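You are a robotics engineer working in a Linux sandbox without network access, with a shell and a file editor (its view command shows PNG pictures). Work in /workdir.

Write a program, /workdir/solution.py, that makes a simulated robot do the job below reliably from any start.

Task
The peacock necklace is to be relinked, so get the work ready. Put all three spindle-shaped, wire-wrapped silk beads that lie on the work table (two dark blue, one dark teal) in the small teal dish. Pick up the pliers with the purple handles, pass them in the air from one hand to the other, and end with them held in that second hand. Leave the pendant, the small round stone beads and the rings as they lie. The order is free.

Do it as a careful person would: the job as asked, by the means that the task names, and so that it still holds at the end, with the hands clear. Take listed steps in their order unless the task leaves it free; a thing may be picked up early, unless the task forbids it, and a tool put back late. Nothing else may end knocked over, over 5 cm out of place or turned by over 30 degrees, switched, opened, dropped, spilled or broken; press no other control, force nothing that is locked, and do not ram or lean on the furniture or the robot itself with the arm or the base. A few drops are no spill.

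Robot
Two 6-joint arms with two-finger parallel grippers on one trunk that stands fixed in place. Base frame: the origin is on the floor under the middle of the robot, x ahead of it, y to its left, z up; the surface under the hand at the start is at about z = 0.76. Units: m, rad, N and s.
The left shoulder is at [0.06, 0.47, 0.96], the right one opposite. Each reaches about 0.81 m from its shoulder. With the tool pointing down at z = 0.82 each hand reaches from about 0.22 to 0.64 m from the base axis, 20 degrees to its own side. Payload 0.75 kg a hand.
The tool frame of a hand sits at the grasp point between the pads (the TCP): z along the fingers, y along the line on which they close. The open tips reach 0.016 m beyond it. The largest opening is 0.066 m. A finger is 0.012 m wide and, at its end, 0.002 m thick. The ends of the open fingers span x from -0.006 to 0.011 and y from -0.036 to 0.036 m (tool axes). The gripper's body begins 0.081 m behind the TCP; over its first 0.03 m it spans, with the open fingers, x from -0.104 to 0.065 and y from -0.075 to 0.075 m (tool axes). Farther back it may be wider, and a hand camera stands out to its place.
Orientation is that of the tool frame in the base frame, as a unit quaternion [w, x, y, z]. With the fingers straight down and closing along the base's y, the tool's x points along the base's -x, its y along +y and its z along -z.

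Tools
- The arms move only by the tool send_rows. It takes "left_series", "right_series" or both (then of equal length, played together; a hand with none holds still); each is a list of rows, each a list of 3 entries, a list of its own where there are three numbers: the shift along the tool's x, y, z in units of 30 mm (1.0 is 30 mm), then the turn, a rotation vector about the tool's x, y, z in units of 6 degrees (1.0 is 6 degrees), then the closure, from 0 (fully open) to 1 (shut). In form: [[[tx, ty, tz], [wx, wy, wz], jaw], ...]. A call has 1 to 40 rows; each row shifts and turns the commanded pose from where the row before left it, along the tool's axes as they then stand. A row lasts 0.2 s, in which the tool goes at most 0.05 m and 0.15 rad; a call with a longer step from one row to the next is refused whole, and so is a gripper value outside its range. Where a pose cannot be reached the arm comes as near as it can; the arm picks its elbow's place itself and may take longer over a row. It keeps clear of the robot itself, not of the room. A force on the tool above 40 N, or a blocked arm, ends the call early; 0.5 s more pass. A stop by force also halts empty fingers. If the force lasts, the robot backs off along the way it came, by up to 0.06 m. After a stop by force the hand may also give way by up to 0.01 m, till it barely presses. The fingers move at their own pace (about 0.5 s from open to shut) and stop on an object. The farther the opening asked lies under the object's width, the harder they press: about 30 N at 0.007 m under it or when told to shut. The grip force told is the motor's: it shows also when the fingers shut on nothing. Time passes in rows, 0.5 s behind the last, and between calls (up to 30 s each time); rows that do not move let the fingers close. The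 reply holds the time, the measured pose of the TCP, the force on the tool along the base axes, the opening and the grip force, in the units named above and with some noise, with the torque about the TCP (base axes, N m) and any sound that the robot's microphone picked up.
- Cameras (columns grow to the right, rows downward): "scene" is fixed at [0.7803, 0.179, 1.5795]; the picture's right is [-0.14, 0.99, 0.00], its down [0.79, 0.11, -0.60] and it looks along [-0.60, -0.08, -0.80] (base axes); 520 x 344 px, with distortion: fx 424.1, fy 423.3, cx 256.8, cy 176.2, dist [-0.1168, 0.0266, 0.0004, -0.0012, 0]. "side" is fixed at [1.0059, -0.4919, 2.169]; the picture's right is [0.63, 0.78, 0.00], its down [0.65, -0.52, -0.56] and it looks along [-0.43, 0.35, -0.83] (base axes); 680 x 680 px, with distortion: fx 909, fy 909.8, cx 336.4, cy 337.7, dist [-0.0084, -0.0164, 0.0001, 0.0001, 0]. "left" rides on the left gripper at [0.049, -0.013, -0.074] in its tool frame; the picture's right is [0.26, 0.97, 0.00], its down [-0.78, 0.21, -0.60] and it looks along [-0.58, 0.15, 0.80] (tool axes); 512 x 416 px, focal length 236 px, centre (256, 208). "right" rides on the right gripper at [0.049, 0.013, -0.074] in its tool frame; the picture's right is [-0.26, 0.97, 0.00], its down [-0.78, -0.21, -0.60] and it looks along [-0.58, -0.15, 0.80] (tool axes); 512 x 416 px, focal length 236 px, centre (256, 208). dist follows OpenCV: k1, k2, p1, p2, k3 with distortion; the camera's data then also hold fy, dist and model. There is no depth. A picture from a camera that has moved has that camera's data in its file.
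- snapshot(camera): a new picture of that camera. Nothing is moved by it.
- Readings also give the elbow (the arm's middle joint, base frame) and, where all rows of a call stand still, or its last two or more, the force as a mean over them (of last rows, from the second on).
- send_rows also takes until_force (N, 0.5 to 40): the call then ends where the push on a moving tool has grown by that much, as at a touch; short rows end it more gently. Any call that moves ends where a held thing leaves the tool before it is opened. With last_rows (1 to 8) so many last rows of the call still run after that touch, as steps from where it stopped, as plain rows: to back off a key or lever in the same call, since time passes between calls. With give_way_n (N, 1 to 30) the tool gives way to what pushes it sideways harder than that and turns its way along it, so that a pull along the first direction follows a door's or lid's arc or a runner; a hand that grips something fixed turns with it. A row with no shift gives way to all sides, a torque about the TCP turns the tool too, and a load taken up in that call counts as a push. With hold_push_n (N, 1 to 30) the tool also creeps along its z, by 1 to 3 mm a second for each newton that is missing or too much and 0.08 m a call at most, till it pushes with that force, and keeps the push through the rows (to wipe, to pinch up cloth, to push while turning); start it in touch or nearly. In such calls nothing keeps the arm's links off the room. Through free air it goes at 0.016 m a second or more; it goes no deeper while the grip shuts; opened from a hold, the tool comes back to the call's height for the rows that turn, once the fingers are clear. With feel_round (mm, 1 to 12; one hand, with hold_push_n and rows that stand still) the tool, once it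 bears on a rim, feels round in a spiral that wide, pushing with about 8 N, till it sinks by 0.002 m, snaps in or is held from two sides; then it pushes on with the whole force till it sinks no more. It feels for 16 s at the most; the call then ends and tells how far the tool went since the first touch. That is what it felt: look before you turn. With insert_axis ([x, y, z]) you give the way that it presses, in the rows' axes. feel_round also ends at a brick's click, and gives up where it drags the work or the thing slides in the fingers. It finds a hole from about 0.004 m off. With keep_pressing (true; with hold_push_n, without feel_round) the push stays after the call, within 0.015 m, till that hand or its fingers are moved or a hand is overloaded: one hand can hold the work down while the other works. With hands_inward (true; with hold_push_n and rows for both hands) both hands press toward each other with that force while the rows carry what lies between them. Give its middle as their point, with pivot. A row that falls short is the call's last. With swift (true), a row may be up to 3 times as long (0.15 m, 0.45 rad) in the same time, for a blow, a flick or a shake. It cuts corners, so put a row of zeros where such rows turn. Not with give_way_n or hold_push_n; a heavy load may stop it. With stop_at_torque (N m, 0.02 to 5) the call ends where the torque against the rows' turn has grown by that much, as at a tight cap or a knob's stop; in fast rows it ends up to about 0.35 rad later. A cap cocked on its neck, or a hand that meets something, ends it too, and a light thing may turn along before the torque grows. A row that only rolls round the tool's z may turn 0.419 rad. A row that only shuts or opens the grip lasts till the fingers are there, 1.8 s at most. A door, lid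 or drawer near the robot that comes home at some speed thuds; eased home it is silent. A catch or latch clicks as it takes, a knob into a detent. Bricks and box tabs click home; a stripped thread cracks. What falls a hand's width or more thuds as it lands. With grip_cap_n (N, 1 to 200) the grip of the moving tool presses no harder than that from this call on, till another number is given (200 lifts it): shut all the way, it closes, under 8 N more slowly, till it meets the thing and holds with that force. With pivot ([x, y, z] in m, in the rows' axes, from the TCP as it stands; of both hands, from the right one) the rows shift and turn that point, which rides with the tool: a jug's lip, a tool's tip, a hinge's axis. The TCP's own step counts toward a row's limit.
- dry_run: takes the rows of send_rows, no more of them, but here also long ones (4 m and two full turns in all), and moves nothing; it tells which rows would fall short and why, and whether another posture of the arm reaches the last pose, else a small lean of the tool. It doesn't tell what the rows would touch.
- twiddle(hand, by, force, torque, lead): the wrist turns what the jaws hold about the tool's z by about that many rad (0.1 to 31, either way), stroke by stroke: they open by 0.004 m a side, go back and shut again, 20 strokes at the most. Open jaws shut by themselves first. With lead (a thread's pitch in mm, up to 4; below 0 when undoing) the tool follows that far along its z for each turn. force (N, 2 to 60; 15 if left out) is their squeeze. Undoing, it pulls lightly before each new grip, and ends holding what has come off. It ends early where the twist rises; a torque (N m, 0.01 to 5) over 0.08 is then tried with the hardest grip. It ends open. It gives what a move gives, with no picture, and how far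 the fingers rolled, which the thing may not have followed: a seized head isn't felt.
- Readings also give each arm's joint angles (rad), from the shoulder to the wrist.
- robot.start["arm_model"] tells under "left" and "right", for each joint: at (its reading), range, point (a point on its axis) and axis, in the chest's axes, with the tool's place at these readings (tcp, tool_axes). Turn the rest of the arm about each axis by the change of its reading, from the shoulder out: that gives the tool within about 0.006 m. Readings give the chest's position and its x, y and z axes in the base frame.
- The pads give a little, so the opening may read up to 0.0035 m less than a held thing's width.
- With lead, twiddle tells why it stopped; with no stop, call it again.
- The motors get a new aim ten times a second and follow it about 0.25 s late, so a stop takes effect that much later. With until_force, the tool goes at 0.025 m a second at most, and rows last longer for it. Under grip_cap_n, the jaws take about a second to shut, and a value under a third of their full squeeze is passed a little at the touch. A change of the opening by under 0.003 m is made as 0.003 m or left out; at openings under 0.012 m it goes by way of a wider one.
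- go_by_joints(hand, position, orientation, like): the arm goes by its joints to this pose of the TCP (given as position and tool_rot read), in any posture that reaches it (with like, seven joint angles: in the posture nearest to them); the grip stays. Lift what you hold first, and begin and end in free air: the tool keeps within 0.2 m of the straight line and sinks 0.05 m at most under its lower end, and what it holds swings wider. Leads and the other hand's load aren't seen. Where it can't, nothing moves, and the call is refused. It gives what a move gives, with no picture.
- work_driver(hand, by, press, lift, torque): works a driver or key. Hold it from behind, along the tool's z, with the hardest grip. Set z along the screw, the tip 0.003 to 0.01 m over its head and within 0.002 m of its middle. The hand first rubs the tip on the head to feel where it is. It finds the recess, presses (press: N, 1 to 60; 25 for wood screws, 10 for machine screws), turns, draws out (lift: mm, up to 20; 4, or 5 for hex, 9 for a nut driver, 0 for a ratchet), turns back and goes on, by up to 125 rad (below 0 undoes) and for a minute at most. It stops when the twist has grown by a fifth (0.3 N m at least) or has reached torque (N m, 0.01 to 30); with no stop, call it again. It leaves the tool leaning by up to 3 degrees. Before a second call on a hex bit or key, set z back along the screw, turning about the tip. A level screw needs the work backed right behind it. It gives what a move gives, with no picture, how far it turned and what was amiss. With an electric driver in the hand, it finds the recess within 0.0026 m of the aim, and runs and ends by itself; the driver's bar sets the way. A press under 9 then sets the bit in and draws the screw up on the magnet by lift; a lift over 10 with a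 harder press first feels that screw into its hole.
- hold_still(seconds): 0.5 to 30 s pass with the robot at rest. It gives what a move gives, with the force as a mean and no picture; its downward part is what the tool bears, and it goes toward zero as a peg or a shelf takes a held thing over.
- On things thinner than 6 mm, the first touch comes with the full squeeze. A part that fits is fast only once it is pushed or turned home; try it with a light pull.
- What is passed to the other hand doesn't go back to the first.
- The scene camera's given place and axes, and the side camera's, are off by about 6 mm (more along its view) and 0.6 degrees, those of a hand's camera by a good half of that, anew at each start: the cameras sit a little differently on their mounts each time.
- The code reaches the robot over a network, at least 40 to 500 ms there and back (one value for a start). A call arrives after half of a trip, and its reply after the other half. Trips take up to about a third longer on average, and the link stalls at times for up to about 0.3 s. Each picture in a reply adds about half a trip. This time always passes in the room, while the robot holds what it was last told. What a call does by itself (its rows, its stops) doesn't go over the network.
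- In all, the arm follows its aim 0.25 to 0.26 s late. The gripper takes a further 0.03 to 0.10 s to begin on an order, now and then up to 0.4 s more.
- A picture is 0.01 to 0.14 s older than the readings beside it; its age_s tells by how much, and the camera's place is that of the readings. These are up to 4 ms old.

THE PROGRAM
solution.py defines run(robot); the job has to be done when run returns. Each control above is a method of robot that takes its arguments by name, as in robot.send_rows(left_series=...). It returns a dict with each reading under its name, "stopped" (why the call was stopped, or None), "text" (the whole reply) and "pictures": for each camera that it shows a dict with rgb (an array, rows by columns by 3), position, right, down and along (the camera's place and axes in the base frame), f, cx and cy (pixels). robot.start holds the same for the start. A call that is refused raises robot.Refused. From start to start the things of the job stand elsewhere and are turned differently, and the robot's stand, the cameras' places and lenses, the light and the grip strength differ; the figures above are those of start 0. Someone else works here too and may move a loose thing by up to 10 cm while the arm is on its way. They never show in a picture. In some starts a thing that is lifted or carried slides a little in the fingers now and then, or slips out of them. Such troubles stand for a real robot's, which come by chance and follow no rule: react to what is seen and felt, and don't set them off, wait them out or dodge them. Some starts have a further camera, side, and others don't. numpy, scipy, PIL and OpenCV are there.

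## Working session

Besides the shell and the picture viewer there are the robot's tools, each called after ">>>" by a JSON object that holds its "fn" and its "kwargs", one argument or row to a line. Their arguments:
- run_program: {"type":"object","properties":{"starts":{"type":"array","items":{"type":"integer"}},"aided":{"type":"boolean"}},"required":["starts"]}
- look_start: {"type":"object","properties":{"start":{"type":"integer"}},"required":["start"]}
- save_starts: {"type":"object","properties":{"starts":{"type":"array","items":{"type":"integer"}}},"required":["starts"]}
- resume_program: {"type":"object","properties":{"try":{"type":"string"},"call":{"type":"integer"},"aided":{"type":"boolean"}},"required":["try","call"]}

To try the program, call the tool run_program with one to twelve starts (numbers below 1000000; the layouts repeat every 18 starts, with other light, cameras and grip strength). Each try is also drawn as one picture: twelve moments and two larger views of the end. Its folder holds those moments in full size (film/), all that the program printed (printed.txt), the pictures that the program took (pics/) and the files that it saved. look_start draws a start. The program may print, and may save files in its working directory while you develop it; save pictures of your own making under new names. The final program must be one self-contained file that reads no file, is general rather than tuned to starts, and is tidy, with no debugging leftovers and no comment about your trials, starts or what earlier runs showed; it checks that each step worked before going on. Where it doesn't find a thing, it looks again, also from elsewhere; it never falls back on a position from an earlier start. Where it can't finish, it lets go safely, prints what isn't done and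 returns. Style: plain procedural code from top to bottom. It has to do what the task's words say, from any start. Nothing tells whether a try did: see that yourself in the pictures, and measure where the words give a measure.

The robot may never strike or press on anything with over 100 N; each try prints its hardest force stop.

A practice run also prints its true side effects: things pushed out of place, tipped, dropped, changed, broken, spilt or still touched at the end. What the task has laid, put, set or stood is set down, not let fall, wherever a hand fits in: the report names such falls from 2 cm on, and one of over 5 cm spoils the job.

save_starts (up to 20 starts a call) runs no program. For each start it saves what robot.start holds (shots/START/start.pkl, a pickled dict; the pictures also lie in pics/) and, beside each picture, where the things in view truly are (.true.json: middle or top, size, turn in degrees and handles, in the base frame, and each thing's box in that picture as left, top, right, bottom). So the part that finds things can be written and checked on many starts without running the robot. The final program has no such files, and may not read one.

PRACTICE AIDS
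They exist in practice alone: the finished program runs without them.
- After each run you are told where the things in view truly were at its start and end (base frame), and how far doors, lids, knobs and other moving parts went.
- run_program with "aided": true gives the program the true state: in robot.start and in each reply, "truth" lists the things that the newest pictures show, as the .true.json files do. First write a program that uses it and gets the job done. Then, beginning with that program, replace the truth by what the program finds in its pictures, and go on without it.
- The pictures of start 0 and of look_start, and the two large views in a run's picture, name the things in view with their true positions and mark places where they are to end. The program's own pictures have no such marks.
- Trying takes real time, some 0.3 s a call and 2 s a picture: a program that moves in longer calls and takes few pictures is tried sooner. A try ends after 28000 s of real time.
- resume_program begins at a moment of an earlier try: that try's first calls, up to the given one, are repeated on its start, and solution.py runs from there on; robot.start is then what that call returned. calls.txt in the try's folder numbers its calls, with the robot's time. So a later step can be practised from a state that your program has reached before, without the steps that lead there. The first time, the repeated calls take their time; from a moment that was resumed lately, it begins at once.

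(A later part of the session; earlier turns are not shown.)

```bash
cd /workdir/dev && cat build.sh && wc -l p*.py && cat p1_head.py && cat p2_see.py
```

```text
#!/bin/bash
cd /workdir/dev
if [ "$1" = clean ]; then cat p1_head.py p2_see.py p3_move.py p4_task.py | grep -v '# DBG$' > ../solution.py
else cat p1_head.py p2_see.py p3_move.py p4_task.py > ../solution.py; fi
cat p1_head.py p2_see.py p3_move.py p4_task.py > sol.py
python3 -c "import ast;ast.parse(open('/workdir/solution.py').read())"; wc -l ../solution.py
   89 p1_head.py
  252 p2_see.py
  214 p3_move.py
  476 p4_task.py
   35 plmodel.py
 1066 total
"""Put the three silk beads in the teal dish, then pass the purple pliers from hand to hand.

The fixed cameras tell roughly where things lie. Every grasp is then aimed with the hand's own
camera, relative to the fingertips, and the height of the table is felt by a light touch.
A hand's place always means the point midway between its fingertips.
"""
import cv2
import numpy as np
from scipy import ndimage
from scipy.optimize import least_squares
from scipy.spatial.transform import Rotation
import pickle  # DBG
DBG = {"log": [], "t": 0}  # DBG
def dbg(*a):  # DBG
    with open("debug.txt", "a") as f: print("%.0f" % DBG["t"], *[np.round(x, 4) if isinstance(x, (np.ndarray, float)) else x for x in a], file=f)  # DBG

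UP = np.array([0.0, 0.0, 1.0])

# The table, and the part of it that is searched, drawn from above with one cell per millimetre.
TABLE_Z = 0.76
CELL = 0.001
MAP_X, MAP_Y = np.mgrid[0.15:0.72:CELL, -0.52:0.52:CELL]

# The things.
BEAD_COUNT = 3
BEAD_LENGTH, BEAD_RADIUS, BEAD_AREA = 0.028, 0.0057, 0.00027
LITTLE_DOUBT, MOST_DOUBT = 2.2, 3.5      # how unlike a bead a dark patch may look
DISH_RIM, DISH_FOOT, DISH_HEIGHT, DISH_FLOOR = 0.039, 0.027, 0.019, 0.007
# A sleeve of the open pliers: distance behind the pivot, from the middle line, and its radius.
SLEEVE = np.array([[0.0285, 0.0131, 0.0058], [0.045, 0.0195, 0.0056], [0.055, 0.0233, 0.0055],
                   [0.065, 0.0262, 0.0053], [0.075, 0.0278, 0.0052], [0.085, 0.0278, 0.0051],
                   [0.095, 0.0257, 0.0050], [0.1015, 0.0239, 0.0049]])
PLIERS_SHUT = np.radians(8.25)           # how far each handle swings when they are squeezed
FIRST_HOLD, SECOND_HOLD = 0.034, 0.075   # where the two hands take them, behind the pivot
# A grip: the openings on the way down, the widths that tell of a good hold, and the force.
BEAD_GRIP = {"openings": (0.03, 0.018), "widths": (0.005, 0.015), "force": 15}
HANDLE_GRIP = {"openings": (0.03, 0.02), "widths": (0.005, 0.015), "force": 40}
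PLIERS_GRIP = {"openings": (0.06,), "widths": (0.018, 0.058), "force": 50}

# The hand, in its tool frame.
FULL_OPENING = 0.066
TIP = np.array([0.002, 0.0, 0.0155])
FINGER_OUTLINE = np.array([[0.011, 0.0443, -0.004], [0.0071, 0.0352, 0.0155],
                           [0.0072, 0.0335, 0.0155], [-0.0029, 0.0335, 0.0155],
                           [-0.007, 0.0335, -0.0135]])

# The arm. Friction leaves each joint this far from its aim while it turns up or down.
JOINTS = [0, 1, 3, 4, 5, 6]
LAG_UP = np.array([-0.003, -0.011, -0.009, -0.002, -0.001, -0.004])
LAG_DOWN = np.array([0.003, 0.025, 0.006, 0.002, 0.005, 0.004])
MOST_LAG = 0.09
EASY_REACH, FULL_REACH = 0.56, 0.59     # from the shoulder to the wrist
WRIST_TO_TIP = 0.2155
MOST_LEAN, UTMOST_LEAN = np.radians(36), np.radians(41)


class Setback(Exception):
    """A step did not work."""


# ---------------------------------------------------------------- geometry

def turn(vector):
    """The rotation matrix of a rotation vector."""
    return cv2.Rodrigues(np.asarray(vector, float))[0]


def turn_vector(matrix):
    return Rotation.from_matrix(matrix).as_rotvec()


def length(vector):
    return np.linalg.norm(vector, axis=-1)


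def apart(a, b):
    """The distance between two places as seen from above."""
    return length(a[..., :2] - b[..., :2])


def above(place, height):
    """The point at this height over the table."""
    return np.array([place[0], place[1], TABLE_Z + height])


def heading_of(direction):
    return np.arctan2(direction[1], direction[0])


# ---------------------------------------------------------------- pictures

def make_view(picture, mount_shift=(0.0, 0.0, 0.0)):
    """A picture with its camera; mount_shift corrects the camera's place, in its own axes."""
    axes = np.array([picture["right"], picture["down"], picture["along"]], float).T
    axes = Rotation.from_matrix(axes).as_matrix()
    lens = np.array([[picture["f"], 0, picture["cx"] - 0.5],
                     [0, picture.get("fy", picture["f"]), picture["cy"] - 0.5], [0, 0, 1]])
    return {"rgb": cv2.GaussianBlur(np.asarray(picture["rgb"], np.float32), (0, 0), 0.7),
            "place": np.asarray(picture["position"]) + axes @ mount_shift, "axes": axes,
            "lens": lens, "dist": np.asarray(picture.get("dist", np.zeros(5)), float)}


def project(view, points):
    """The pixel columns and rows of points; far outside the picture where they are out of view."""
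    local = (points - view["place"]) @ view["axes"]
    depth = np.maximum(local[..., 2], 1e-6)
    x, y = local[..., 0] / depth, local[..., 1] / depth
    r2 = x * x + y * y
    k1, k2, p1, p2, k3 = view["dist"]
    gain = 1 + r2 * (k1 + r2 * (k2 + r2 * k3))
    u = view["lens"][0, 0] * (x * gain + 2 * p1 * x * y + p2 * (r2 + 2 * x * x))
    v = view["lens"][1, 1] * (y * gain + p1 * (r2 + 2 * y * y) + 2 * p2 * x * y)
    return (np.where(r2 < 2.2, u + view["lens"][0, 2], -99).astype(np.float32),
            np.where(r2 < 2.2, v + view["lens"][1, 2], -99).astype(np.float32))


def sample(view, image, points):
    """What an image of this view shows at a grid of points; 0 where they are out of view."""
    return cv2.remap(image.astype(np.float32), *project(view, points), cv2.INTER_LINEAR)


def table_map(height):
    return np.dstack([MAP_X, MAP_Y, np.full(MAP_X.shape, TABLE_Z + height)])


def rays(view, pixels):
    flat = cv2.undistortPoints(np.asarray(pixels, float).reshape(-1, 1, 2),
                               view["lens"], view["dist"]).reshape(-1, 2)
    directions = np.c_[flat, np.ones(len(flat))] @ view["axes"].T
    return directions / length(directions)[:, None]


def hit_level(view, directions, height):
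    """Where rays meet the level at this height over the table."""
    reach = (TABLE_Z + height - view["place"][2]) / np.minimum(directions[:, 2], -1e-3)
    return view["place"] + directions * reach[:, None]


def table_colour(view):
    """The colour of the lit table in this view, which serves as its white."""
    colours = sample(view, view["rgb"], table_map(0)[170:470:8, ::8]).reshape(-1, 3)
    colours = colours[colours.sum(1) > 0]
    return np.median(colours[colours.sum(1) >= np.percentile(colours.sum(1), 60)], axis=0)


def add_colours(view, white):
    """Add the brightness and the colour classes, all relative to the table's colour."""
    relative = (view["rgb"] / white).astype(np.float32)
    red = np.log((relative[..., 0] + 0.06) / (relative[..., 1] + 0.06))
    blue = np.log((relative[..., 2] + 0.06) / (relative[..., 1] + 0.06))
    light = relative.mean(axis=2)
    view.update(light=light, blue=relative[..., 2] - relative[..., :2].mean(axis=2),
                green=relative[..., 1] - 0.7 * relative[..., 0],
                purple=(red + blue > 0.3) & (red > 0) & (blue > 0.18) & (light > 0.14),
                teal=(red < -0.22) & (blue > 0.05) & (light > 0.2),
                table=(np.hypot(red, blue) < 0.09) & (light > 0.25))
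    return view


def outlines(mask, least_area):
    found = cv2.findContours(mask.astype(np.uint8), cv2.RETR_LIST, cv2.CHAIN_APPROX_NONE)[0]
    return [line[:, 0] for line in found if cv2.contourArea(line) >= least_area]


def patches_on_table(view, mask, height):
    """The outlines of a mask's patches in the searched area, with middle and area, largest first."""
    patches = []
    for line in outlines(mask, 8):
        points = hit_level(view, rays(view, line), height)
        middle = points.mean(axis=0)
        if MAP_X[0, 0] < middle[0] < MAP_X[-1, 0] and MAP_Y[0, 0] < middle[1] < MAP_Y[0, -1]:
            patches.append((line, middle, cv2.contourArea(points[:, :2].astype(np.float32))))
    return sorted(patches, key=lambda patch: -patch[2])


def find_mount_shift(picture, place, axes):
    """How far a hand camera sits from where it is said to, judged by the open fingers it sees."""
    view = make_view(picture)
    light = np.clip(add_colours(view, table_colour(view))["light"], 0.2, 0.6)
    edge, outward = [], []
    for side in (-1, 1):
        corners = place + (FINGER_OUTLINE * [1, side, 1] - TIP) @ axes.T
        for a, b in zip(corners, corners[1:]):
            normal = np.cross(b - a, a - view["place"])
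            normal *= np.sign(normal @ (a - corners.mean(axis=0))) / length(normal)
            points = np.linspace(a, b, 2 + min(14, int(length(b - a) / 0.001)))
            edge.extend(points)
            outward.extend([normal] * len(points))
    best = np.zeros(3)
    for step in (0.002, 0.0004):
        shifts = best + step * np.mgrid[-7:8, -7:8, -9:10].reshape(3, -1).T
        points = np.array(edge) - (shifts @ view["axes"].T)[:, None]
        aside = np.array(outward) * (step + 0.0002)
        contrast = sample(view, light, points + aside) - sample(view, light, points - aside)
        best = shifts[contrast.sum(axis=1).argmax()]
    return best


# ---------------------------------------------------------------- finding things

def find_dish(view):
    """The middle of the dish's foot, or None."""
    patches = patches_on_table(view, view["teal"], DISH_HEIGHT)
    for _, middle, area in patches:
        if area < 0.0008:
            break
        pixels = np.vstack([line for line, other, size in patches
                            if apart(other, middle) < 1.6 * DISH_RIM and size > 0.0002])
        directions = rays(view, cv2.convexHull(pixels))
        rim, foot = hit_level(view, directions, DISH_HEIGHT), hit_level(view, directions, 0)

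        def misses(x):
            edge = np.minimum(apart(rim, x) - DISH_RIM, apart(foot, x) - DISH_FOOT)
            return np.r_[edge - x[2], 0.7 * x[2]]

        fit = least_squares(misses, [middle[0], middle[1], 0], loss="soft_l1", f_scale=0.001)
        if np.median(abs(fit.fun)) < 0.0015 and abs(fit.x[2]) < 0.007:
            return above(fit.x, 0)
    return None


def dark_patches(shade):
    """The bead-sized dark patches of a table map, cut at several levels to part them from shadows."""
    disc = cv2.getStructuringElement(cv2.MORPH_ELLIPSE, (5, 5))
    shade = cv2.morphologyEx(cv2.morphologyEx(shade, cv2.MORPH_OPEN, np.ones((3, 3))),
                             cv2.MORPH_CLOSE, disc)
    patches = []
    for level in (0.46, 0.35, 0.26, 0.18):
        labels = ndimage.label(shade < level)[0]
        for number, box in enumerate(ndimage.find_objects(labels), 1):
            box = tuple(slice(max(side.start - 8, 0), side.stop + 8) for side in box)
            if 110 < np.sum(labels[box] == number) < 750:
                patches.append((box, labels[box] == number))
    return patches


def find_beads(view):
    """Dark spindles lying on the table: dicts of place, heading and doubt, the surest first."""
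    grid = table_map(BEAD_RADIUS)
    light, blue, table, teal = (sample(view, view[key], grid)
                                for key in ("light", "blue", "table", "teal"))
    shade = light / np.clip(cv2.dilate(cv2.blur(light, (7, 7)), np.ones((25, 25))), 0.55, 1.1)
    found = []
    for box, patch in dark_patches(shade):
        points = grid[box][patch]
        place = points.mean(axis=0)
        spread = np.cov(points[:, :2].T)
        fill = patch.sum() * CELL ** 2 / (4 * np.pi * np.sqrt(np.linalg.det(spread)))
        # Seen at a slant, the bead's height stretches its picture away from the camera.
        slant = (place - view["place"])[:2] / (view["place"][2] - place[2])
        sizes, directions = np.linalg.eigh(spread - np.outer(slant, slant) * BEAD_RADIUS ** 2 / 4)
        across, along = 4 * np.sqrt(np.maximum(sizes, 0))
        around = abs(ndimage.distance_transform_edt(~patch) - 5.5) < 2.5
        bare = (table[box] + teal[box])[around].mean()
        joined = np.mean(light[box][around] < 1.4 * np.median(light[box][patch]))
        doubt = length([(along - BEAD_LENGTH) / 0.0035, (across - 2 * BEAD_RADIUS) / 0.0025,
                        (1 - fill) / 0.04, (1 - bare) / 0.22, joined / 0.06,
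                        max(np.median(shade[box][patch]) - 0.24, 0) / 0.06,
                        max(blue[box][patch].mean() - 0.045, 0) / 0.02])
        found.append({"place": place, "heading": heading_of(directions[:, 1]), "doubt": doubt})
        found[-1]["f"] = np.array([along * 1000, across * 1000, fill, bare, joined, np.median(shade[box][patch]), blue[box][patch].mean(), length(slant)])  # DBG
    beads = []
    for bead in sorted(found, key=lambda bead: bead["doubt"]):
        if bead["doubt"] < MOST_DOUBT and all(apart(bead["place"], other["place"]) > 0.01
                                              for other in beads):
            beads.append(bead)
    return beads


def sleeve_balls(pliers):
    """The two purple sleeves as rows of balls: their middles and radii."""
    along = np.linspace(SLEEVE[0, 0], SLEEVE[-1, 0], 36)
    aside, radii = (np.interp(along, SLEEVE[:, 0], SLEEVE[:, k]) for k in (1, 2))
    one = np.c_[along, aside, 0 * along] @ turn(-UP * pliers["squeeze"]).T
    return pliers["place"] + np.r_[one, one * [1, -1, 1]] @ pliers["axes"].T, np.r_[radii, radii]


def along_pliers(pliers, distance):
    """The point of the middle line that lies this far behind the pivot."""
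    return pliers["place"] + pliers["axes"][:, 0] * distance


def fit_pliers(view, guess, play):
    """Fit the sleeves to the purple outlines near a guess; None if they do not match.

    Pliers are a dict: place (the pivot), axes (x toward the handles' ends, z along the pivot's
    pin) and squeeze. play tells how far the shift (3) and turn (3) may be off, in those axes.
    A seventh unknown takes up the pixels by which blur widens the outlines.
    """
    lines = outlines(view["purple"], 8)
    if not lines:
        return None
    pixels = np.vstack(lines)
    pixels = pixels[((pixels > 0) & (pixels < np.array(view["light"].shape[::-1]) - 1)).all(axis=1)]
    middle = along_pliers(guess, 0.06)
    directions = rays(view, pixels)
    directions = directions[length(np.cross(directions, middle - view["place"])) < 0.095]
    if len(directions) < 30:
        return None
    directions = directions[::1 + len(directions) // 200]
    focal = view["lens"][0, 0]
    noise = 0.0008 + 0.4 * length(middle - view["place"]) / focal

    def varied(x):
        x = x[:6] * play
        axes = guess["axes"] @ turn(x[3:])
        return dict(guess, place=middle + guess["axes"] @ x[:3] - axes[:, 0] * 0.06, axes=axes)

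    def misses(x):
        balls, radii = sleeve_balls(varied(x))
        balls = balls - view["place"]
        reach = length(balls)
        gaps = np.sqrt(np.maximum(reach ** 2 - (directions @ balls.T) ** 2, 0)) - radii
        angles = (gaps / reach).min(axis=1) - x[6] / focal
        return np.r_[angles * length(middle - view["place"]) / noise, np.tile(x / 3, 9)]

    fit = least_squares(misses, np.zeros(7), loss="soft_l1", max_nfev=25, ftol=1e-4)
    fit = least_squares(misses, fit.x, loss="cauchy", max_nfev=25, ftol=1e-4)
    pliers = varied(fit.x)
    matched = np.mean(abs(fit.fun[:len(directions)]) < 2)
    covered = sample(view, view["purple"], sleeve_balls(pliers)[0].reshape(2, -1, 3)).mean(axis=1)
    pliers["doubt"] = fit.cost / len(directions) + 1 - covered.mean()
    pliers["f"] = np.r_[matched, covered, fit.cost / len(directions), fit.x]  # DBG
    return pliers if matched > 0.6 and covered.min() > 0.3 and pliers["doubt"] < 0.8 else None


def best_fit(view, guesses, play):
    fits = [fit_pliers(view, guess, play) for guess in guesses]
    return min((fit for fit in fits if fit), key=lambda fit: fit["doubt"], default=None)


def find_pliers(view):
    """The purple pliers lying on the table, or None."""
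    patches = patches_on_table(view, view["purple"], 0.005)
    if not patches or patches[0][2] < 0.0003:
        return None
    near = [(middle, area) for _, middle, area in patches if apart(middle, patches[0][1]) < 0.08]
    middle = np.average([place for place, _ in near], axis=0, weights=[area for _, area in near])
    turns = [turn(UP * heading) for heading in np.arange(8) * np.pi / 4]
    guesses = [{"place": middle - axes[:, 0] * 0.065, "axes": axes, "squeeze": 0.0} for axes in turns]
    return best_fit(view, guesses, [0.02, 0.02, 0.005, 0.04, 0.04, 0.5])
```

```bash
cd /workdir/dev && cat p3_move.py
```

```text
# ---------------------------------------------------------------- the arms

def make_arm(start, name):
    """All that is known of one arm: its build, its camera, its readings and its present aim."""
    model, picture = start["arm_model"][name], start["pictures"][name]
    chest, chest_axes = np.array(start["chest position"]), np.array(start["chest axes"])
    joint_axes = np.array(model["axis"])[JOINTS] @ chest_axes
    joint_points = chest + np.array(model["point"])[JOINTS] @ chest_axes
    tool_axes = Rotation.from_matrix((np.array(model["tool_axes"]) @ chest_axes).T).as_matrix()
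    arm = {"name": name, "side": np.sign(joint_points[1, 1]), "shoulder": joint_points[1],
           "joint_axes": joint_axes / length(joint_axes)[:, None], "joint_points": joint_points,
           "model_joints": np.array(model["at"])[JOINTS], "model_axes": tool_axes,
           "model_place": chest + np.array(model["tcp"]) @ chest_axes + tool_axes @ TIP,
           "limits": np.array(model["range"])[JOINTS].T + [[0.06], [-0.06]],
           "height_error": 0.0, "opening": FULL_OPENING, "stopped": False,
           "white": table_colour(make_view(picture))}
    read(arm, start)
    arm["aim"] = arm["joints"]
    arm["mount_shift"] = find_mount_shift(picture, arm["place"], arm["axes"])
    return arm


def forward(arm, joints):
    """The hand's place and axes at these joint angles, and their Jacobian."""
    rotation, shift, axes, points = np.eye(3), -UP * arm["height_error"], [], []
    for axis, point, angle in zip(arm["joint_axes"], arm["joint_points"],
                                  joints - arm["model_joints"]):
        axes.append(rotation @ axis)
        points.append(rotation @ point + shift)
        rotation = rotation @ turn(axis * angle)
        shift = points[-1] - rotation @ point
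    place = rotation @ arm["model_place"] + shift
    jacobian = np.hstack([np.cross(axes, place - np.array(points)), axes]).T
    return place, rotation @ arm["model_axes"], jacobian


def inverse(arm, place, axes, joints):
    """The joint angles for a pose that lie nearest to the given ones."""
    for _ in range(80):
        now_place, now_axes, jacobian = forward(arm, joints)
        error = np.r_[place - now_place, turn_vector(axes @ now_axes.T)]
        if length(error) < 1e-4:
            return joints
        step = np.linalg.lstsq(jacobian, error, rcond=1e-3)[0]
        joints = joints + step * min(1, 0.3 / length(step))
    raise Setback(f"the {arm['name']} hand cannot reach {np.round(place, 3)}")


def within_reach(arm, place, axes):
    """The place nearest to this one that the hand can take with these axes."""
    wrist = place - axes[:, 2] * WRIST_TO_TIP - arm["shoulder"]
    return place - wrist * max(0, 1 - FULL_REACH / length(wrist))


def posture(arm, place, axes):
    """The joint angles for a pose, with the wrist bent downward and all within their limits."""
    joints = inverse(arm, place, axes, arm["model_joints"])
    if np.sin(joints[4]) < 0:
        joints = joints * [1, 1, 1, 1, -1, 1] + [0, 0, 0, np.pi, 0, np.pi]
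    return np.clip((joints + np.pi) % (2 * np.pi) - np.pi, *arm["limits"])


def lean_needed(arm, place):
    """How far the fingers lean outward to reach a place; lean and stretch grow together."""
    out, rise = apart(place, arm["shoulder"]), place[2] - arm["shoulder"][2]
    leans = np.radians(np.arange(90))
    reach = np.hypot(out - WRIST_TO_TIP * np.sin(leans), rise + WRIST_TO_TIP * np.cos(leans))
    allowed = np.interp(leans, [0, np.pi / 4], [EASY_REACH, FULL_REACH])
    return leans[reach <= allowed].min(initial=np.pi / 2)


def pointing_down(arm, place, heading=None):
    """Tool axes with the fingers as near to upright as the reach allows.

    heading is the way that the hand's camera faces, by default away from the shoulder.
    """
    outward, lean = heading_of(place - arm["shoulder"]), lean_needed(arm, place)
    if lean > UTMOST_LEAN:
        raise Setback(f"{np.round(place, 3)} is too far for the {arm['name']} hand")
    upright = turn(UP * (outward if heading is None else heading)) @ np.diag([-1.0, 1, -1])
    return turn(np.array([np.sin(outward), -np.cos(outward), 0]) * lean) @ upright


def read(arm, reply):
    name = arm["name"]
    arm["axes"] = Rotation.from_quat(np.roll(reply[name + "_tool_rot"], -1)).as_matrix()
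    arm["place"] = reply[name + "_position"] + arm["axes"] @ TIP - UP * arm["height_error"]
    arm["joints"] = inverse(arm, arm["place"], arm["axes"],
                            np.array(reply[name + "_joint angles"])[JOINTS])
    arm["width"] = reply[name + "_width"]


def send(robot, arm, aims, **options):
    """Lead an arm's aim through a list of joint angles, one row each."""
    closure = 1 - arm["opening"] / FULL_OPENING
    for first in range(0, len(aims), 40):
        part = [arm["aim"], *aims[first:first + 40]]
        poses = [forward(arm, aim)[:2] for aim in part]
        rows = []
        for (place, axes), (next_place, next_axes) in zip(poses, poses[1:]):
            shift = axes.T @ (next_place - next_axes @ TIP - place) + TIP
            rows.append([(shift / 0.03).tolist(),
                         (np.degrees(turn_vector(axes.T @ next_axes)) / 6).tolist(), closure])
        try:
            reply = robot.send_rows(**{arm["name"] + "_series": rows}, **options)
        except robot.Refused as refusal:
            raise Setback(f"a move was refused: {refusal}")
        arm["aim"] = part[-1]
        read(arm, reply)
        DBG["t"] = reply["time_s"]; DBG["n"] = DBG.get("n", 0) + 1  # DBG
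        dbg("  #%d" % DBG["n"], arm["name"], len(rows), arm["place"], "lag", np.round((arm["joints"] - arm["aim"]) * 1000).astype(int), "F", reply[arm["name"] + "_wrist_force"], "w", reply["left_width"], reply["right_width"], reply[arm["name"] + "_grip_force"], *reply["text"].split("chest axes")[1].split("\n")[1:])  # DBG
        if reply["stopped"]:
            arm.update(aim=arm["joints"], stopped=True)
            raise Setback(reply["stopped"])


def regain_aim(robot, arm):
    """A stop shifts the robot's aim. Find it again from the lags of a small swing up and back."""
    lags = []
    for swing in (-0.05, 0.05):
        send(robot, arm, [arm["aim"] + swing * share for share in (0.25, 0.5, 0.75, 1, 1)])
        lags.append(arm["joints"] - arm["aim"])
    arm["aim"] = arm["aim"] + (sum(lags) - LAG_UP - LAG_DOWN) / 2
    arm["stopped"] = False


def move(robot, arm, place, axes, speed=1.0):
    """Go straight to a pose, easing in and out, and aim ahead by what friction will hold back."""
    place = within_reach(arm, place, axes)
    start, goal = arm["joints"], posture(arm, place, axes)
    count = 2 + int(max(length(place - arm["place"]) / 0.022,
                        length(goal - start) / 0.075) / speed)
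    joints, lag, aims = start, start - arm["aim"], []
    # If more than friction has held the arm back, the aim first returns to it.
    while abs(lag).max() > MOST_LAG:
        lag *= 1 - 0.04 / length(lag)
        aims.append(start - lag)
    for share in (1 - np.cos(np.linspace(0, np.pi, count + 1)[1:])) / 2:
        next_axes = forward(arm, start + share * (goal - start))[1]
        next_place = within_reach(arm, arm["place"] + share * (place - arm["place"]), next_axes)
        change = inverse(arm, next_place, next_axes, joints) - joints
        trailing = np.where(change > 0, np.minimum(lag, LAG_UP), np.maximum(lag, LAG_DOWN))
        lag += np.clip(trailing - lag, -0.05, 0.05) * np.minimum(abs(change) / 0.003, 0.8)
        joints = joints + change
        aims.append(joints - lag)
    send(robot, arm, aims + aims[-1:])
    dbg("     err", np.round((arm["place"] - place) * 1000, 1), np.round(np.degrees(turn_vector(arm["axes"] @ axes.T)), 1))  # DBG


def move_exactly(robot, arm, place, axes, speed=1.0):
    for _ in range(3):
        move(robot, arm, place, axes, speed)
        if length(arm["place"] - place) < 0.0025:
            break


def nudge(robot, arm, shift):
    """Shift the aim a little, whatever the hand does."""
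    place, axes, _ = forward(arm, arm["aim"])
    send(robot, arm, [inverse(arm, place + shift, axes, arm["aim"])] * 2)


def set_fingers(robot, arm, opening, **options):
    arm["opening"] = opening
    send(robot, arm, [arm["aim"]] * 3, **options)


def tip_drop(axes, opening):
    """How far the lowest corner of the fingertips lies under the hand's place."""
    return abs(axes[2, 0]) * 0.005 + abs(axes[2, 1]) * (opening / 2 + 0.002)


def lower(robot, arm, height):
    """Sink in small steps to a height over the table; True if a light touch ends it earlier."""
    held_back = 0.0
    while arm["place"][2] > TABLE_Z + height + 0.001:
        before = arm["place"][2]
        nudge(robot, arm, -UP * 0.0025)
        held_back = max(0.0, held_back + 0.002 - (before - arm["place"][2]))
        if held_back > 0.0028:
            nudge(robot, arm, UP * (held_back + 0.004))
            return True
    return False


def rise(robot, arm, height, speed=1.0):
    """Go straight up to at least this height over the table."""
    place = above(arm["place"], height)
    if place[2] > arm["place"][2] + 0.01:
        move(robot, arm, place, arm["axes"], speed)


def withdraw(robot, arm):
    """Draw a hand back along its fingers."""
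    move(robot, arm, arm["place"] - arm["axes"][:, 2] * 0.09, arm["axes"], speed=0.6)


def park(robot, arm):
    """Take a hand up and out to its own side."""
    place = above([0.33, 0.42 * arm["side"]], 0.24)
    if length(arm["place"] - place) > 0.03:
        rise(robot, arm, 0.1)
        move(robot, arm, place, pointing_down(arm, place))


def look(robot, arm):
    """A new view from a hand's camera."""
    picture = robot.snapshot(camera=arm["name"])["pictures"][arm["name"]]
    view = make_view(picture, arm["mount_shift"])
    view["place"] -= UP * arm["height_error"]
    DBG["log"].append({"t": DBG["t"], "cam": arm["name"], "picture": picture, "arm": dict(arm), "by": __import__("sys")._getframe(1).f_code.co_name}); dbg("look", len(DBG["log"]) - 1)  # DBG
    return add_colours(view, arm["white"])
```

```bash
cd /workdir/dev && cat p4_task.py
```

```text
# ---------------------------------------------------------------- searching

def note_things(known, view):
    """Add what a view shows from well above to what is known; the newest sighting counts."""
    def steep(place):
        return apart(place, view["place"]) < 1.3 * (view["place"][2] - TABLE_Z)

    dish, pliers = find_dish(view), find_pliers(view)
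    if dish is not None and steep(dish):
        known["dish"] = dish
    if pliers is not None and steep(pliers["place"]):
        known["pliers"] = pliers
    beads = [bead for bead in loose_beads(known, view) if steep(bead["place"])]
    known["beads"] = beads + [old for old in known["beads"]
                              if all(apart(old["place"], new["place"]) > 0.03 for new in beads)]
    known["beads"].sort(key=lambda bead: bead["doubt"])
    dbg("known", known["dish"], known["pliers"] and (known["pliers"]["place"].round(3), known["pliers"]["doubt"].round(2)), [(b["place"][:2].round(3), b["doubt"].round(1)) for b in known["beads"]])  # DBG


def loose_beads(known, view):
    """The beads in a view, without those in the dish and without the pliers' dark jaws."""
    beads = find_beads(view)
    if known["dish"] is not None:
        beads = [bead for bead in beads if apart(bead["place"], known["dish"]) > DISH_RIM - 0.004]
    if known["pliers"] is not None:
        beads = [bead for bead in beads if apart(bead["place"], known["pliers"]["place"]) > 0.018]
    return beads


def fixed_views(robot):
    """New views from the cameras that are fixed in the room."""
    views = []
    for camera in ("scene", "side"):
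        if camera in robot.start["pictures"]:
            picture = robot.snapshot(camera=camera)["pictures"][camera]
            view = make_view(picture)
            views.append(add_colours(view, table_colour(view)))
            DBG["log"].append({"t": DBG["t"], "cam": camera, "picture": picture, "by": "survey"})  # DBG
    return views


def survey(robot, known):
    """Forget where things were and find them anew with the fixed cameras."""
    known.update(dish=None, pliers=None, beads=[], bare=np.zeros(MAP_X.shape, bool))
    for view in fixed_views(robot):
        note_things(known, view)
        known["bare"] |= sample(view, view["table"], table_map(0)) > 0.5


def search(robot, arms, known, satisfied):
    """Look with the fixed cameras, then with the hands from several places, until satisfied."""
    for arm in arms:
        park(robot, arm)
    survey(robot, known)
    for arm in arms:
        for x, y in ((0.27, 0.3), (0.25, 0.08), (0.33, 0.0), (0.42, 0.08), (0.42, 0.3)):
            if satisfied():
                break
            place = above([x, y * arm["side"]], 0.17)
            move(robot, arm, place, pointing_down(arm, place, 0.0))
            note_things(known, look(robot, arm))
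        park(robot, arm)
    return satisfied()


def clear_spot(known, xs, ys):
    """The place within these bounds that has the most bare table around it."""
    room = ndimage.distance_transform_edt(ndimage.binary_closing(known["bare"], iterations=2)) * CELL
    grid = table_map(0)
    if known["dish"] is not None:
        room = np.minimum(room, apart(grid, known["dish"]) - DISH_RIM)
    inside = (MAP_X >= xs[0]) & (MAP_X <= xs[1]) & (MAP_Y >= ys[0]) & (MAP_Y <= ys[1])
    return grid[inside][room[inside].argmax()]


# ---------------------------------------------------------------- gripping and letting go

def grip_from_table(robot, arm, way, axes, grip):
    """Straddle a thing at the last place of a low way, feel for the table, grip and lift."""
    arm["opening"] = grip["openings"][0]
    drop = tip_drop(axes, arm["opening"])
    move_exactly(robot, arm, above(way[0], 0.021 + drop), axes)
    for place in way:
        move(robot, arm, above(place, 0.008 + drop), axes, speed=0.3)
    for opening in grip["openings"]:
        if opening != arm["opening"]:
            set_fingers(robot, arm, opening)
        if not lower(robot, arm, -0.018):
            raise Setback("the fingertips did not meet the table")
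    felt = arm["place"][2] - tip_drop(arm["axes"], arm["opening"]) - TABLE_Z
    set_fingers(robot, arm, 0.0, grip_cap_n=grip["force"])
    dbg("felt", felt, "width", arm["width"], "off", arm["axes"].T @ (place - arm["place"]))  # DBG
    check_hold(arm, grip)
    arm["height_error"] += felt
    arm["place"] -= UP * felt
    rise(robot, arm, 0.04, speed=0.3)
    check_hold(arm, grip)


def holds(arm, widths=(0.002, FULL_OPENING)):
    return arm["opening"] == 0 and widths[0] < arm["width"] < widths[1]


def check_hold(arm, grip):
    if not holds(arm, grip["widths"]):
        raise Setback(f"the {arm['name']} hand has no proper hold (opening {arm['width']} m)")


def let_go(robot, arm):
    """Lower what a hand holds until it rests, and open the fingers."""
    lower(robot, arm, -0.005)
    set_fingers(robot, arm, min(2 * arm["width"], FULL_OPENING))


def set_down(robot, arm, spot):
    """Lay what a hand holds on the table, coming in at a slant so that a hanging end folds back."""
    axes = pointing_down(arm, above(spot, 0.04))
    height = np.clip(arm["place"][2] - TABLE_Z, 0.04, 0.08)
    move(robot, arm, above(spot + axes[:, 0] * (height - 0.015), height), axes, speed=0.8)
    move(robot, arm, above(spot, 0.015), axes, speed=0.4)
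    let_go(robot, arm)


def spot_at_hand(arm, known):
    """A clear spot that this hand reaches with ease."""
    return clear_spot(known, (0.3, 0.42), sorted([0.08 * arm["side"], 0.33 * arm["side"]]))


def recover(robot, arm, known):
    """After a setback: set down what a hand still holds, and leave it open and clear of the table."""
    for _ in range(3):
        try:
            set_fingers(robot, arm, arm["opening"])
            if holds(arm) and arm["place"][2] > TABLE_Z + 0.07:
                set_down(robot, arm, spot_at_hand(arm, known))
            elif holds(arm):
                let_go(robot, arm)
            level = arm["axes"][2, 2] > -0.5
            if level or arm["place"][2] < TABLE_Z + 0.08:
                withdraw(robot, arm)
            set_fingers(robot, arm, FULL_OPENING)
            if arm["stopped"]:
                regain_aim(robot, arm)
            if level:
                park(robot, arm)
            return
        except Setback as setback:
            print("While backing off:", setback)


# ---------------------------------------------------------------- the beads

def pick_up_bead(robot, arm, known, bead):
    """Close in on a bead, looking again at each stop, and lift it."""
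    def facing(heading):
        easiest = -0.2 * arm["side"]
        return easiest + (heading - easiest + np.pi / 2) % np.pi - np.pi / 2

    rise(robot, arm, 0.08)
    arm["opening"] = FULL_OPENING
    heading, sure = facing(bead["heading"]), False
    for height in (0.09, 0.032, 0.04, 0.065, 0.045, 0.032):
        axes = pointing_down(arm, above(bead["place"], height + 0.01), heading)
        move(robot, arm, above(bead["place"], height + tip_drop(axes, FULL_OPENING)), axes)
        view = look(robot, arm)
        note_things(known, view)
        seen = min(loose_beads(known, view), default=None,
                   key=lambda other: apart(other["place"], bead["place"]))
        if seen is None or apart(seen["place"], bead["place"]) > 0.045:
            raise Setback("no bead lies where one was expected")
        dbg("bead", seen["place"], np.degrees(seen["heading"]), seen["doubt"], seen["f"])  # DBG
        known["beads"] = [other for other in known["beads"]
                          if apart(other["place"], seen["place"]) > 0.005]
        swing = (seen["heading"] - heading + np.pi / 2) % np.pi - np.pi / 2
        heading, bead, sure = heading + swing, seen, sure or seen["doubt"] < LITTLE_DOUBT
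        if sure and height < 0.05 and apart(bead["place"], arm["place"]) < 0.012 and abs(swing) < 0.2:
            break
    else:
        raise Setback("no sure bead lies under the hand")
    way = [bead["place"]]
    if apart(bead["place"], known["dish"]) < DISH_RIM + 0.02:
        # Close beside the dish the fingers come in along the bead, so that none lands in the dish.
        along = turn(UP * heading)[:, 0]
        way.insert(0, way[0] + along * np.copysign(0.035, along @ (way[0] - known["dish"])))
    axes = pointing_down(arm, above(bead["place"], 0.025), heading)
    grip_from_table(robot, arm, way, axes, BEAD_GRIP)


def lane_in_dish(known, heading):
    """The beads go side by side: the roomiest lane's offset from the middle, and if it is free."""
    along, across, _ = turn(UP * heading).T
    lanes = np.outer(np.linspace(-0.011, 0.011, 13), across)
    if not len(known["in_dish"]):
        return lanes[0], True
    spine = np.outer([-0.01, 0, 0.01], along)
    room = apart(lanes[:, None, None] + spine[:, None], known["in_dish"]).min(axis=(1, 2))
    return lanes[room.argmax()], room.max() > BEAD_RADIUS


def lay_in_dish(robot, arms, arm, known):
    """Carry the held bead low to the dish and set it down there."""
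    for _ in range(4):
        place = above(known["dish"], 0.04)
        if lean_needed(arm, place) > MOST_LEAN:
            set_down(robot, arm, clear_spot(known, (0.3, 0.4), (-0.05, 0.05)))
            raise Setback("the dish is out of this hand's reach; the bead lies ready for the other")
        # The lanes run the way that the hands lean, so that no finger leans over the rim.
        heading = np.average([heading_of(place - each["shoulder"]) for each in arms],
                             weights=[0.01 + lean_needed(each, place) for each in arms])
        move(robot, arm, place, pointing_down(arm, place, heading), speed=0.8)
        check_hold(arm, BEAD_GRIP)
        dish = find_dish(look(robot, arm))
        dbg("dish", dish)  # DBG
        if dish is None:
            for view in fixed_views(robot):
                note_things(known, view)
            continue
        known["dish"] = dish
        if apart(dish, place) < 0.025:
            break
    else:
        known["dish"] = None
        raise Setback("the dish is not where it was expected")
    offset, free = lane_in_dish(known, heading)
    axes = pointing_down(arm, above(dish + offset, 0.03), heading)
    height = DISH_FLOOR + (0.001 if free else 0.006) + 0.008 * abs(axes[2, 0])
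    dbg("spot", offset, free, height)  # DBG
    move_exactly(robot, arm, above(dish + offset, 0.032), axes)
    move(robot, arm, above(dish + offset, height + 0.004), axes, speed=0.3)
    lower(robot, arm, height)
    set_fingers(robot, arm, arm["width"] + 0.0065)
    known["count"] = min(known["count"] + 1, BEAD_COUNT)
    rise(robot, arm, 0.06, speed=0.5)


def count_in_dish(robot, arm, known):
    """Look into the dish: note which spots are taken, and check the count against their area."""
    place = above(known["dish"], 0.09)
    place[:2] += (arm["shoulder"] - place)[:2] * max(0, 1 - 0.64 / apart(place, arm["shoulder"]))
    arm["opening"] = FULL_OPENING
    move(robot, arm, place, pointing_down(arm, place))
    view = look(robot, arm)
    note_things(known, view)
    known["dish"] = find_dish(view)
    if known["dish"] is None:
        raise Setback("the dish is not where it was expected")
    offsets = CELL * np.moveaxis(np.mgrid[-35:36, -35:36, :1][..., 0], 0, -1)
    green = sample(view, view["green"], above(known["dish"], DISH_FLOOR + BEAD_RADIUS) + offsets)
    inside = length(offsets) < 0.031
    wall = np.median(green[~inside & (length(offsets) < 0.035)])
    known["in_dish"] = offsets[inside & (ndimage.median_filter(green, 3) < 0.5 * wall)]
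    sight = view["place"] - known["dish"]
    seen = len(known["in_dish"]) * CELL ** 2 * sight[2] / length(sight) / BEAD_AREA
    dbg("count", seen, sight[2] / length(sight))  # DBG
    if abs(seen - known["count"]) > 0.65:
        known["count"] = min(round(seen), known["lifted"], BEAD_COUNT)


def gather_beads(robot, arms, known):
    """Put the beads in the dish, until all are seen in it or no more are found."""
    def at_hand():
        return known["dish"] is not None and any(b["doubt"] < LITTLE_DOUBT for b in known["beads"])

    if TEST.get("nobeads"): return  # DBG
    arm, other = arms
    searched = False
    for _ in range(16):
        try:
            if known["dish"] is None:
                if not search(robot, arms, known, lambda: known["dish"] is not None):
                    return
            if known["lifted"]:
                if lean_needed(arm, known["dish"]) > MOST_LEAN:
                    arm, other = other, arm
                park(robot, other)
                count_in_dish(robot, arm, known)
            if known["count"] == BEAD_COUNT:
                return
            if not at_hand() and not (searched and known["beads"]):
                searched = not search(robot, arms, known, at_hand)
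                if known["dish"] is None or not known["beads"]:
                    return
            bead = known["beads"].pop(0)
            arm, other = sorted(arms, key=lambda each: (
                4 * lean_needed(each, above(bead["place"], 0.025))
                + lean_needed(each, above(known["dish"], 0.04))
                + 0.1 * apart(bead["place"], each["shoulder"])))
            dbg("== bead", bead["place"], bead["doubt"], arm["name"])  # DBG
            park(robot, other)
            pick_up_bead(robot, arm, known, bead)
            known["lifted"] += 1
            searched = False
            if TEST.get("bead", 0) > 0:  # DBG
                way = above(arm["place"], 0) - known["dish"]; p = above(known["dish"] + way / length(way) * RNG.uniform(0.036, 0.06), 0.04)  # DBG
                move(robot, arm, p, pointing_down(arm, p, heading_of(-arm["axes"][:, 0]))); test_drop(robot, arm, "bead")  # DBG
            lay_in_dish(robot, arms, arm, known)
        except Setback as setback:
            print("Beads:", setback)
            dbg("SETBACK", setback)  # DBG
            for each in arms:
                recover(robot, each, known)
            note_things(known, look(robot, arm))


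# ---------------------------------------------------------------- the pliers

def hover_over_pliers(robot, arm, pliers):
    """Close in on the pliers, with their handles toward the camera; tells how they lie."""
    place = above(along_pliers(pliers, 0.06), 0.11)
    move(robot, arm, place, pointing_down(arm, place, heading_of(-pliers["axes"][:, 0])))
    pliers = find_pliers(look(robot, arm))
    for _ in range(3):
        if pliers is None:
            break
        dbg("pliers", pliers["place"], pliers["doubt"], pliers["f"])  # DBG
        place = along_pliers(pliers, FIRST_HOLD)
        axes = pointing_down(arm, above(place, 0.045), heading_of(-pliers["axes"][:, 0]))
        move(robot, arm, above(place, 0.036 + tip_drop(axes, FULL_OPENING)), axes)
        pliers = fit_pliers(look(robot, arm), dict(pliers, place=above(pliers["place"], 0.0045)),
                            [0.01, 0.01, 0.004, 0.04, 0.04, 0.15])
        if pliers is not None and apart(along_pliers(pliers, FIRST_HOLD), arm["place"]) < 0.012:
            dbg("pliers", pliers["place"], pliers["doubt"], pliers["f"])  # DBG
            return pliers
    raise Setback("the pliers are not where they were expected")


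def pick_up_pliers(robot, arm, known):
    """Lift the pliers, taken across both handles just behind the joint."""
    pliers = hover_over_pliers(robot, arm, known["pliers"])
    place, heading = along_pliers(pliers, FIRST_HOLD), heading_of(-pliers["axes"][:, 0])
    axes = pointing_down(arm, above(place, 0.025), heading)
    if tip_drop(axes, 0.04) > 0.003:
        # This far out the fingers close on a slant, and one would pass over its handle.
        handle = min(sleeve_balls(pliers)[0][20::36], key=lambda ball: apart(ball, arm["shoulder"]))
        axes = pointing_down(arm, above(handle, 0.025), heading)
        grip_from_table(robot, arm, [handle], axes, HANDLE_GRIP)
        set_down(robot, arm, spot_at_hand(arm, known))
        raise Setback("they lay too far off and were fetched nearer by one handle")
    grip_from_table(robot, arm, [place], axes, PLIERS_GRIP)
    see_held_pliers(robot, arm)


def see_held_pliers(robot, arm):
    """How the pliers lie in the hand that picked them up; they may have swung."""
    swings = [arm["axes"] @ turn([0, angle, 0]) for angle in (-1.5, -1, -0.5, 0, 0.5, 1)]
    guesses = [{"place": arm["place"] - arm["axes"][:, 2] * 0.006 - axes[:, 0] * FIRST_HOLD,
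                "axes": axes, "squeeze": PLIERS_SHUT} for axes in swings]
    pliers = best_fit(look(robot, arm), guesses, [0.01, 0.005, 0.01, 0.05, 0.3, 0.1])
    if pliers is None:
        raise Setback(f"the {arm['name']} hand's camera does not show the pliers in it")
    dbg("held", np.round(1000 * arm["axes"].T @ (along_pliers(pliers, FIRST_HOLD) - arm["place"]), 1), np.degrees(turn_vector(arm["axes"].T @ pliers["axes"])).round(), pliers["doubt"].round(2), pliers["f"][:3].round(2), arm["width"])  # DBG
    return pliers


def hold_out_pliers(robot, giver, spot):
    """Point the giving hand at the other side, with the handles hanging down over a spot."""
    across = np.array([0, -giver["side"], 0.0])
    place = above(spot, 0.08) - across * 0.06
    move(robot, giver, place, pointing_down(giver, place), speed=0.8)
    test_drop(robot, giver, "early")  # DBG
    move(robot, giver, above(spot, 0.17), np.array([-UP, np.cross(across, -UP), across]).T, speed=0.8)
    check_hold(giver, PLIERS_GRIP)


def take_pliers(robot, giver, taker):
    """Bring the taking hand, face to face with the other, around the handles and shut it."""
    pliers = see_held_pliers(robot, giver)
    if max((along_pliers(pliers, SECOND_HOLD) - giver["place"]) @ giver["axes"]) < 0.02:
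        raise Setback("the pliers have slid too far for the other hand to take them")
    axes = giver["axes"] * [1, -1, -1]
    for gap in (0.14, 0.08):
        move(robot, taker, along_pliers(pliers, SECOND_HOLD) - axes[:, 2] * gap, axes)
    # The two arms' readings can differ by centimetres, so the taking hand goes by its own camera.
    guesses = [dict(pliers, place=pliers["place"] + axes @ [x, y, 0])
               for x in (-0.02, 0, 0.02) for y in (-0.05, -0.025, 0, 0.025, 0.05)]
    for _ in range(10):
        pliers = best_fit(look(robot, taker), guesses, [0.02, 0.02, 0.02, 0.06, 0.2, 0.12])
        if pliers is None:
            raise Setback("the taking hand does not see the pliers")
        guesses, hold = [pliers], along_pliers(pliers, SECOND_HOLD)
        along, aside, ahead = (hold - taker["place"]) @ taker["axes"]
        dbg("take", np.round(1000 * np.array([along, aside, ahead]), 1), np.degrees(turn_vector(taker["axes"].T @ (pliers["axes"] * [1, -1, -1]))).round(), pliers["doubt"].round(2), pliers["f"][:3].round(2))  # DBG
        centred = abs(along) < 0.012 and abs(aside) < 0.005
        if centred and ahead < -0.011:
            set_fingers(robot, taker, 0.0, grip_cap_n=PLIERS_GRIP["force"])
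            check_hold(taker, PLIERS_GRIP)
            return
        axes = turn(np.cross(axes[:, 1], -pliers["axes"][:, 1])) @ axes
        gap = 0.025 + 0.02 * abs(axes[:, 2] @ pliers["axes"][:, 0])
        go_in = ahead < 0 or (centred and ahead < gap + 0.015)
        move_exactly(robot, taker, hold + axes[:, 2] * (0.016 if go_in else -gap), axes, speed=0.5)
    raise Setback("the taking hand does not get around the handles")


def pass_pliers(robot, known):
    """Pick up the pliers with the nearer hand and pass them to the other, which keeps them."""
    giver, taker = known["roles"]
    place = above(along_pliers(known["pliers"], FIRST_HOLD), 0.1)
    if not known["pliers_lifted"] or lean_needed(giver, place) > MOST_LEAN:
        known["roles"].sort(key=lambda arm: apart(place, arm["shoulder"]))
        giver, taker = known["roles"]
    spot = clear_spot(known, (0.36, 0.42), sorted([-0.04 * giver["side"], 0.1 * giver["side"]]))
    dbg("== pliers", giver["name"], spot)  # DBG
    pick_up_pliers(robot, giver, known)
    known["pliers_lifted"] = True
    hold_out_pliers(robot, giver, spot)
    test_drop(robot, giver, "giver")  # DBG
    take_pliers(robot, giver, taker)
    known["pliers_passed"] = True
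    set_fingers(robot, giver, FULL_OPENING)
    withdraw(robot, giver)
    test_drop(robot, taker, "taker")  # DBG
    park(robot, giver)


def second_hand_holds(robot, known):
    """Feel both hands anew; tells whether the second one alone has the pliers in the air."""
    giver, taker = known["roles"]
    reply = robot.hold_still(seconds=0.5)
    read(giver, reply)
    read(taker, reply)
    return (holds(taker, PLIERS_GRIP["widths"]) and not holds(giver)
            and taker["place"][2] > TABLE_Z + 0.08)


def bring_pliers_to_second_hand(robot, arms, known):
    """One attempt; tells whether the second hand then holds the pliers."""
    try:
        if not search(robot, arms, known, lambda: known["pliers"] is not None):
            raise Setback("they are not to be seen")
        if known["pliers_passed"]:
            # Once passed, they do not go back to the first hand, not even by way of the table.
            pick_up_pliers(robot, known["roles"][1], known)
            rise(robot, known["roles"][1], 0.11, speed=0.5)
        else:
            pass_pliers(robot, known)
    except Setback as setback:
        print("Pliers:", setback)
        dbg("SETBACK", setback)  # DBG
        known["pliers_passed"] |= second_hand_holds(robot, known)
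        spare = known["roles"][0 if known["pliers_passed"] else 1]
        spare["opening"] = FULL_OPENING
        recover(robot, spare, known)
    if second_hand_holds(robot, known):
        return True
    recover(robot, known["roles"][1 if known["pliers_passed"] else 0], known)
    return False


def run(robot):
    arms = [make_arm(robot.start, name) for name in ("left", "right")]
    known = {"in_dish": np.zeros((0, 3)), "lifted": 0, "count": 0,
             "roles": list(arms), "pliers_lifted": False, "pliers_passed": False}
    survey(robot, known)
    for _ in range(8):
        gather_beads(robot, arms, known)
        held = bring_pliers_to_second_hand(robot, arms, known)
        if held:
            break
    if known["count"] < BEAD_COUNT:
        print(f"Not done: only {known['count']} of the {BEAD_COUNT} beads were seen in the dish.")
    if not held:
        print("Not done: the pliers are not held in the second hand.")
    if held and known["count"] == BEAD_COUNT:
        print("Done: the beads are in the dish and the second hand holds the pliers.")
TEST = {"nobeads": 1}  # DBG
RNG = np.random.default_rng()  # DBG
def test_drop(robot, arm, key):  # DBG
    if TEST.get(key, 0) > 0:  # DBG
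        TEST[key] -= 1; dbg("DROP", key); set_fingers(robot, arm, FULL_OPENING); set_fingers(robot, arm, 0.0); raise Setback("TEST drop " + key)  # DBG
_run = run  # DBG
def run(robot):  # DBG
    if TEST.get("noside"): robot.start["pictures"].pop("side", None)  # DBG
    np.set_printoptions(suppress=True, linewidth=200, legacy="1.25")  # DBG
    try: _run(robot)  # DBG
    finally: pickle.dump({"start": robot.start, "log": DBG["log"]}, open("log.pkl", "wb"))  # DBG
```

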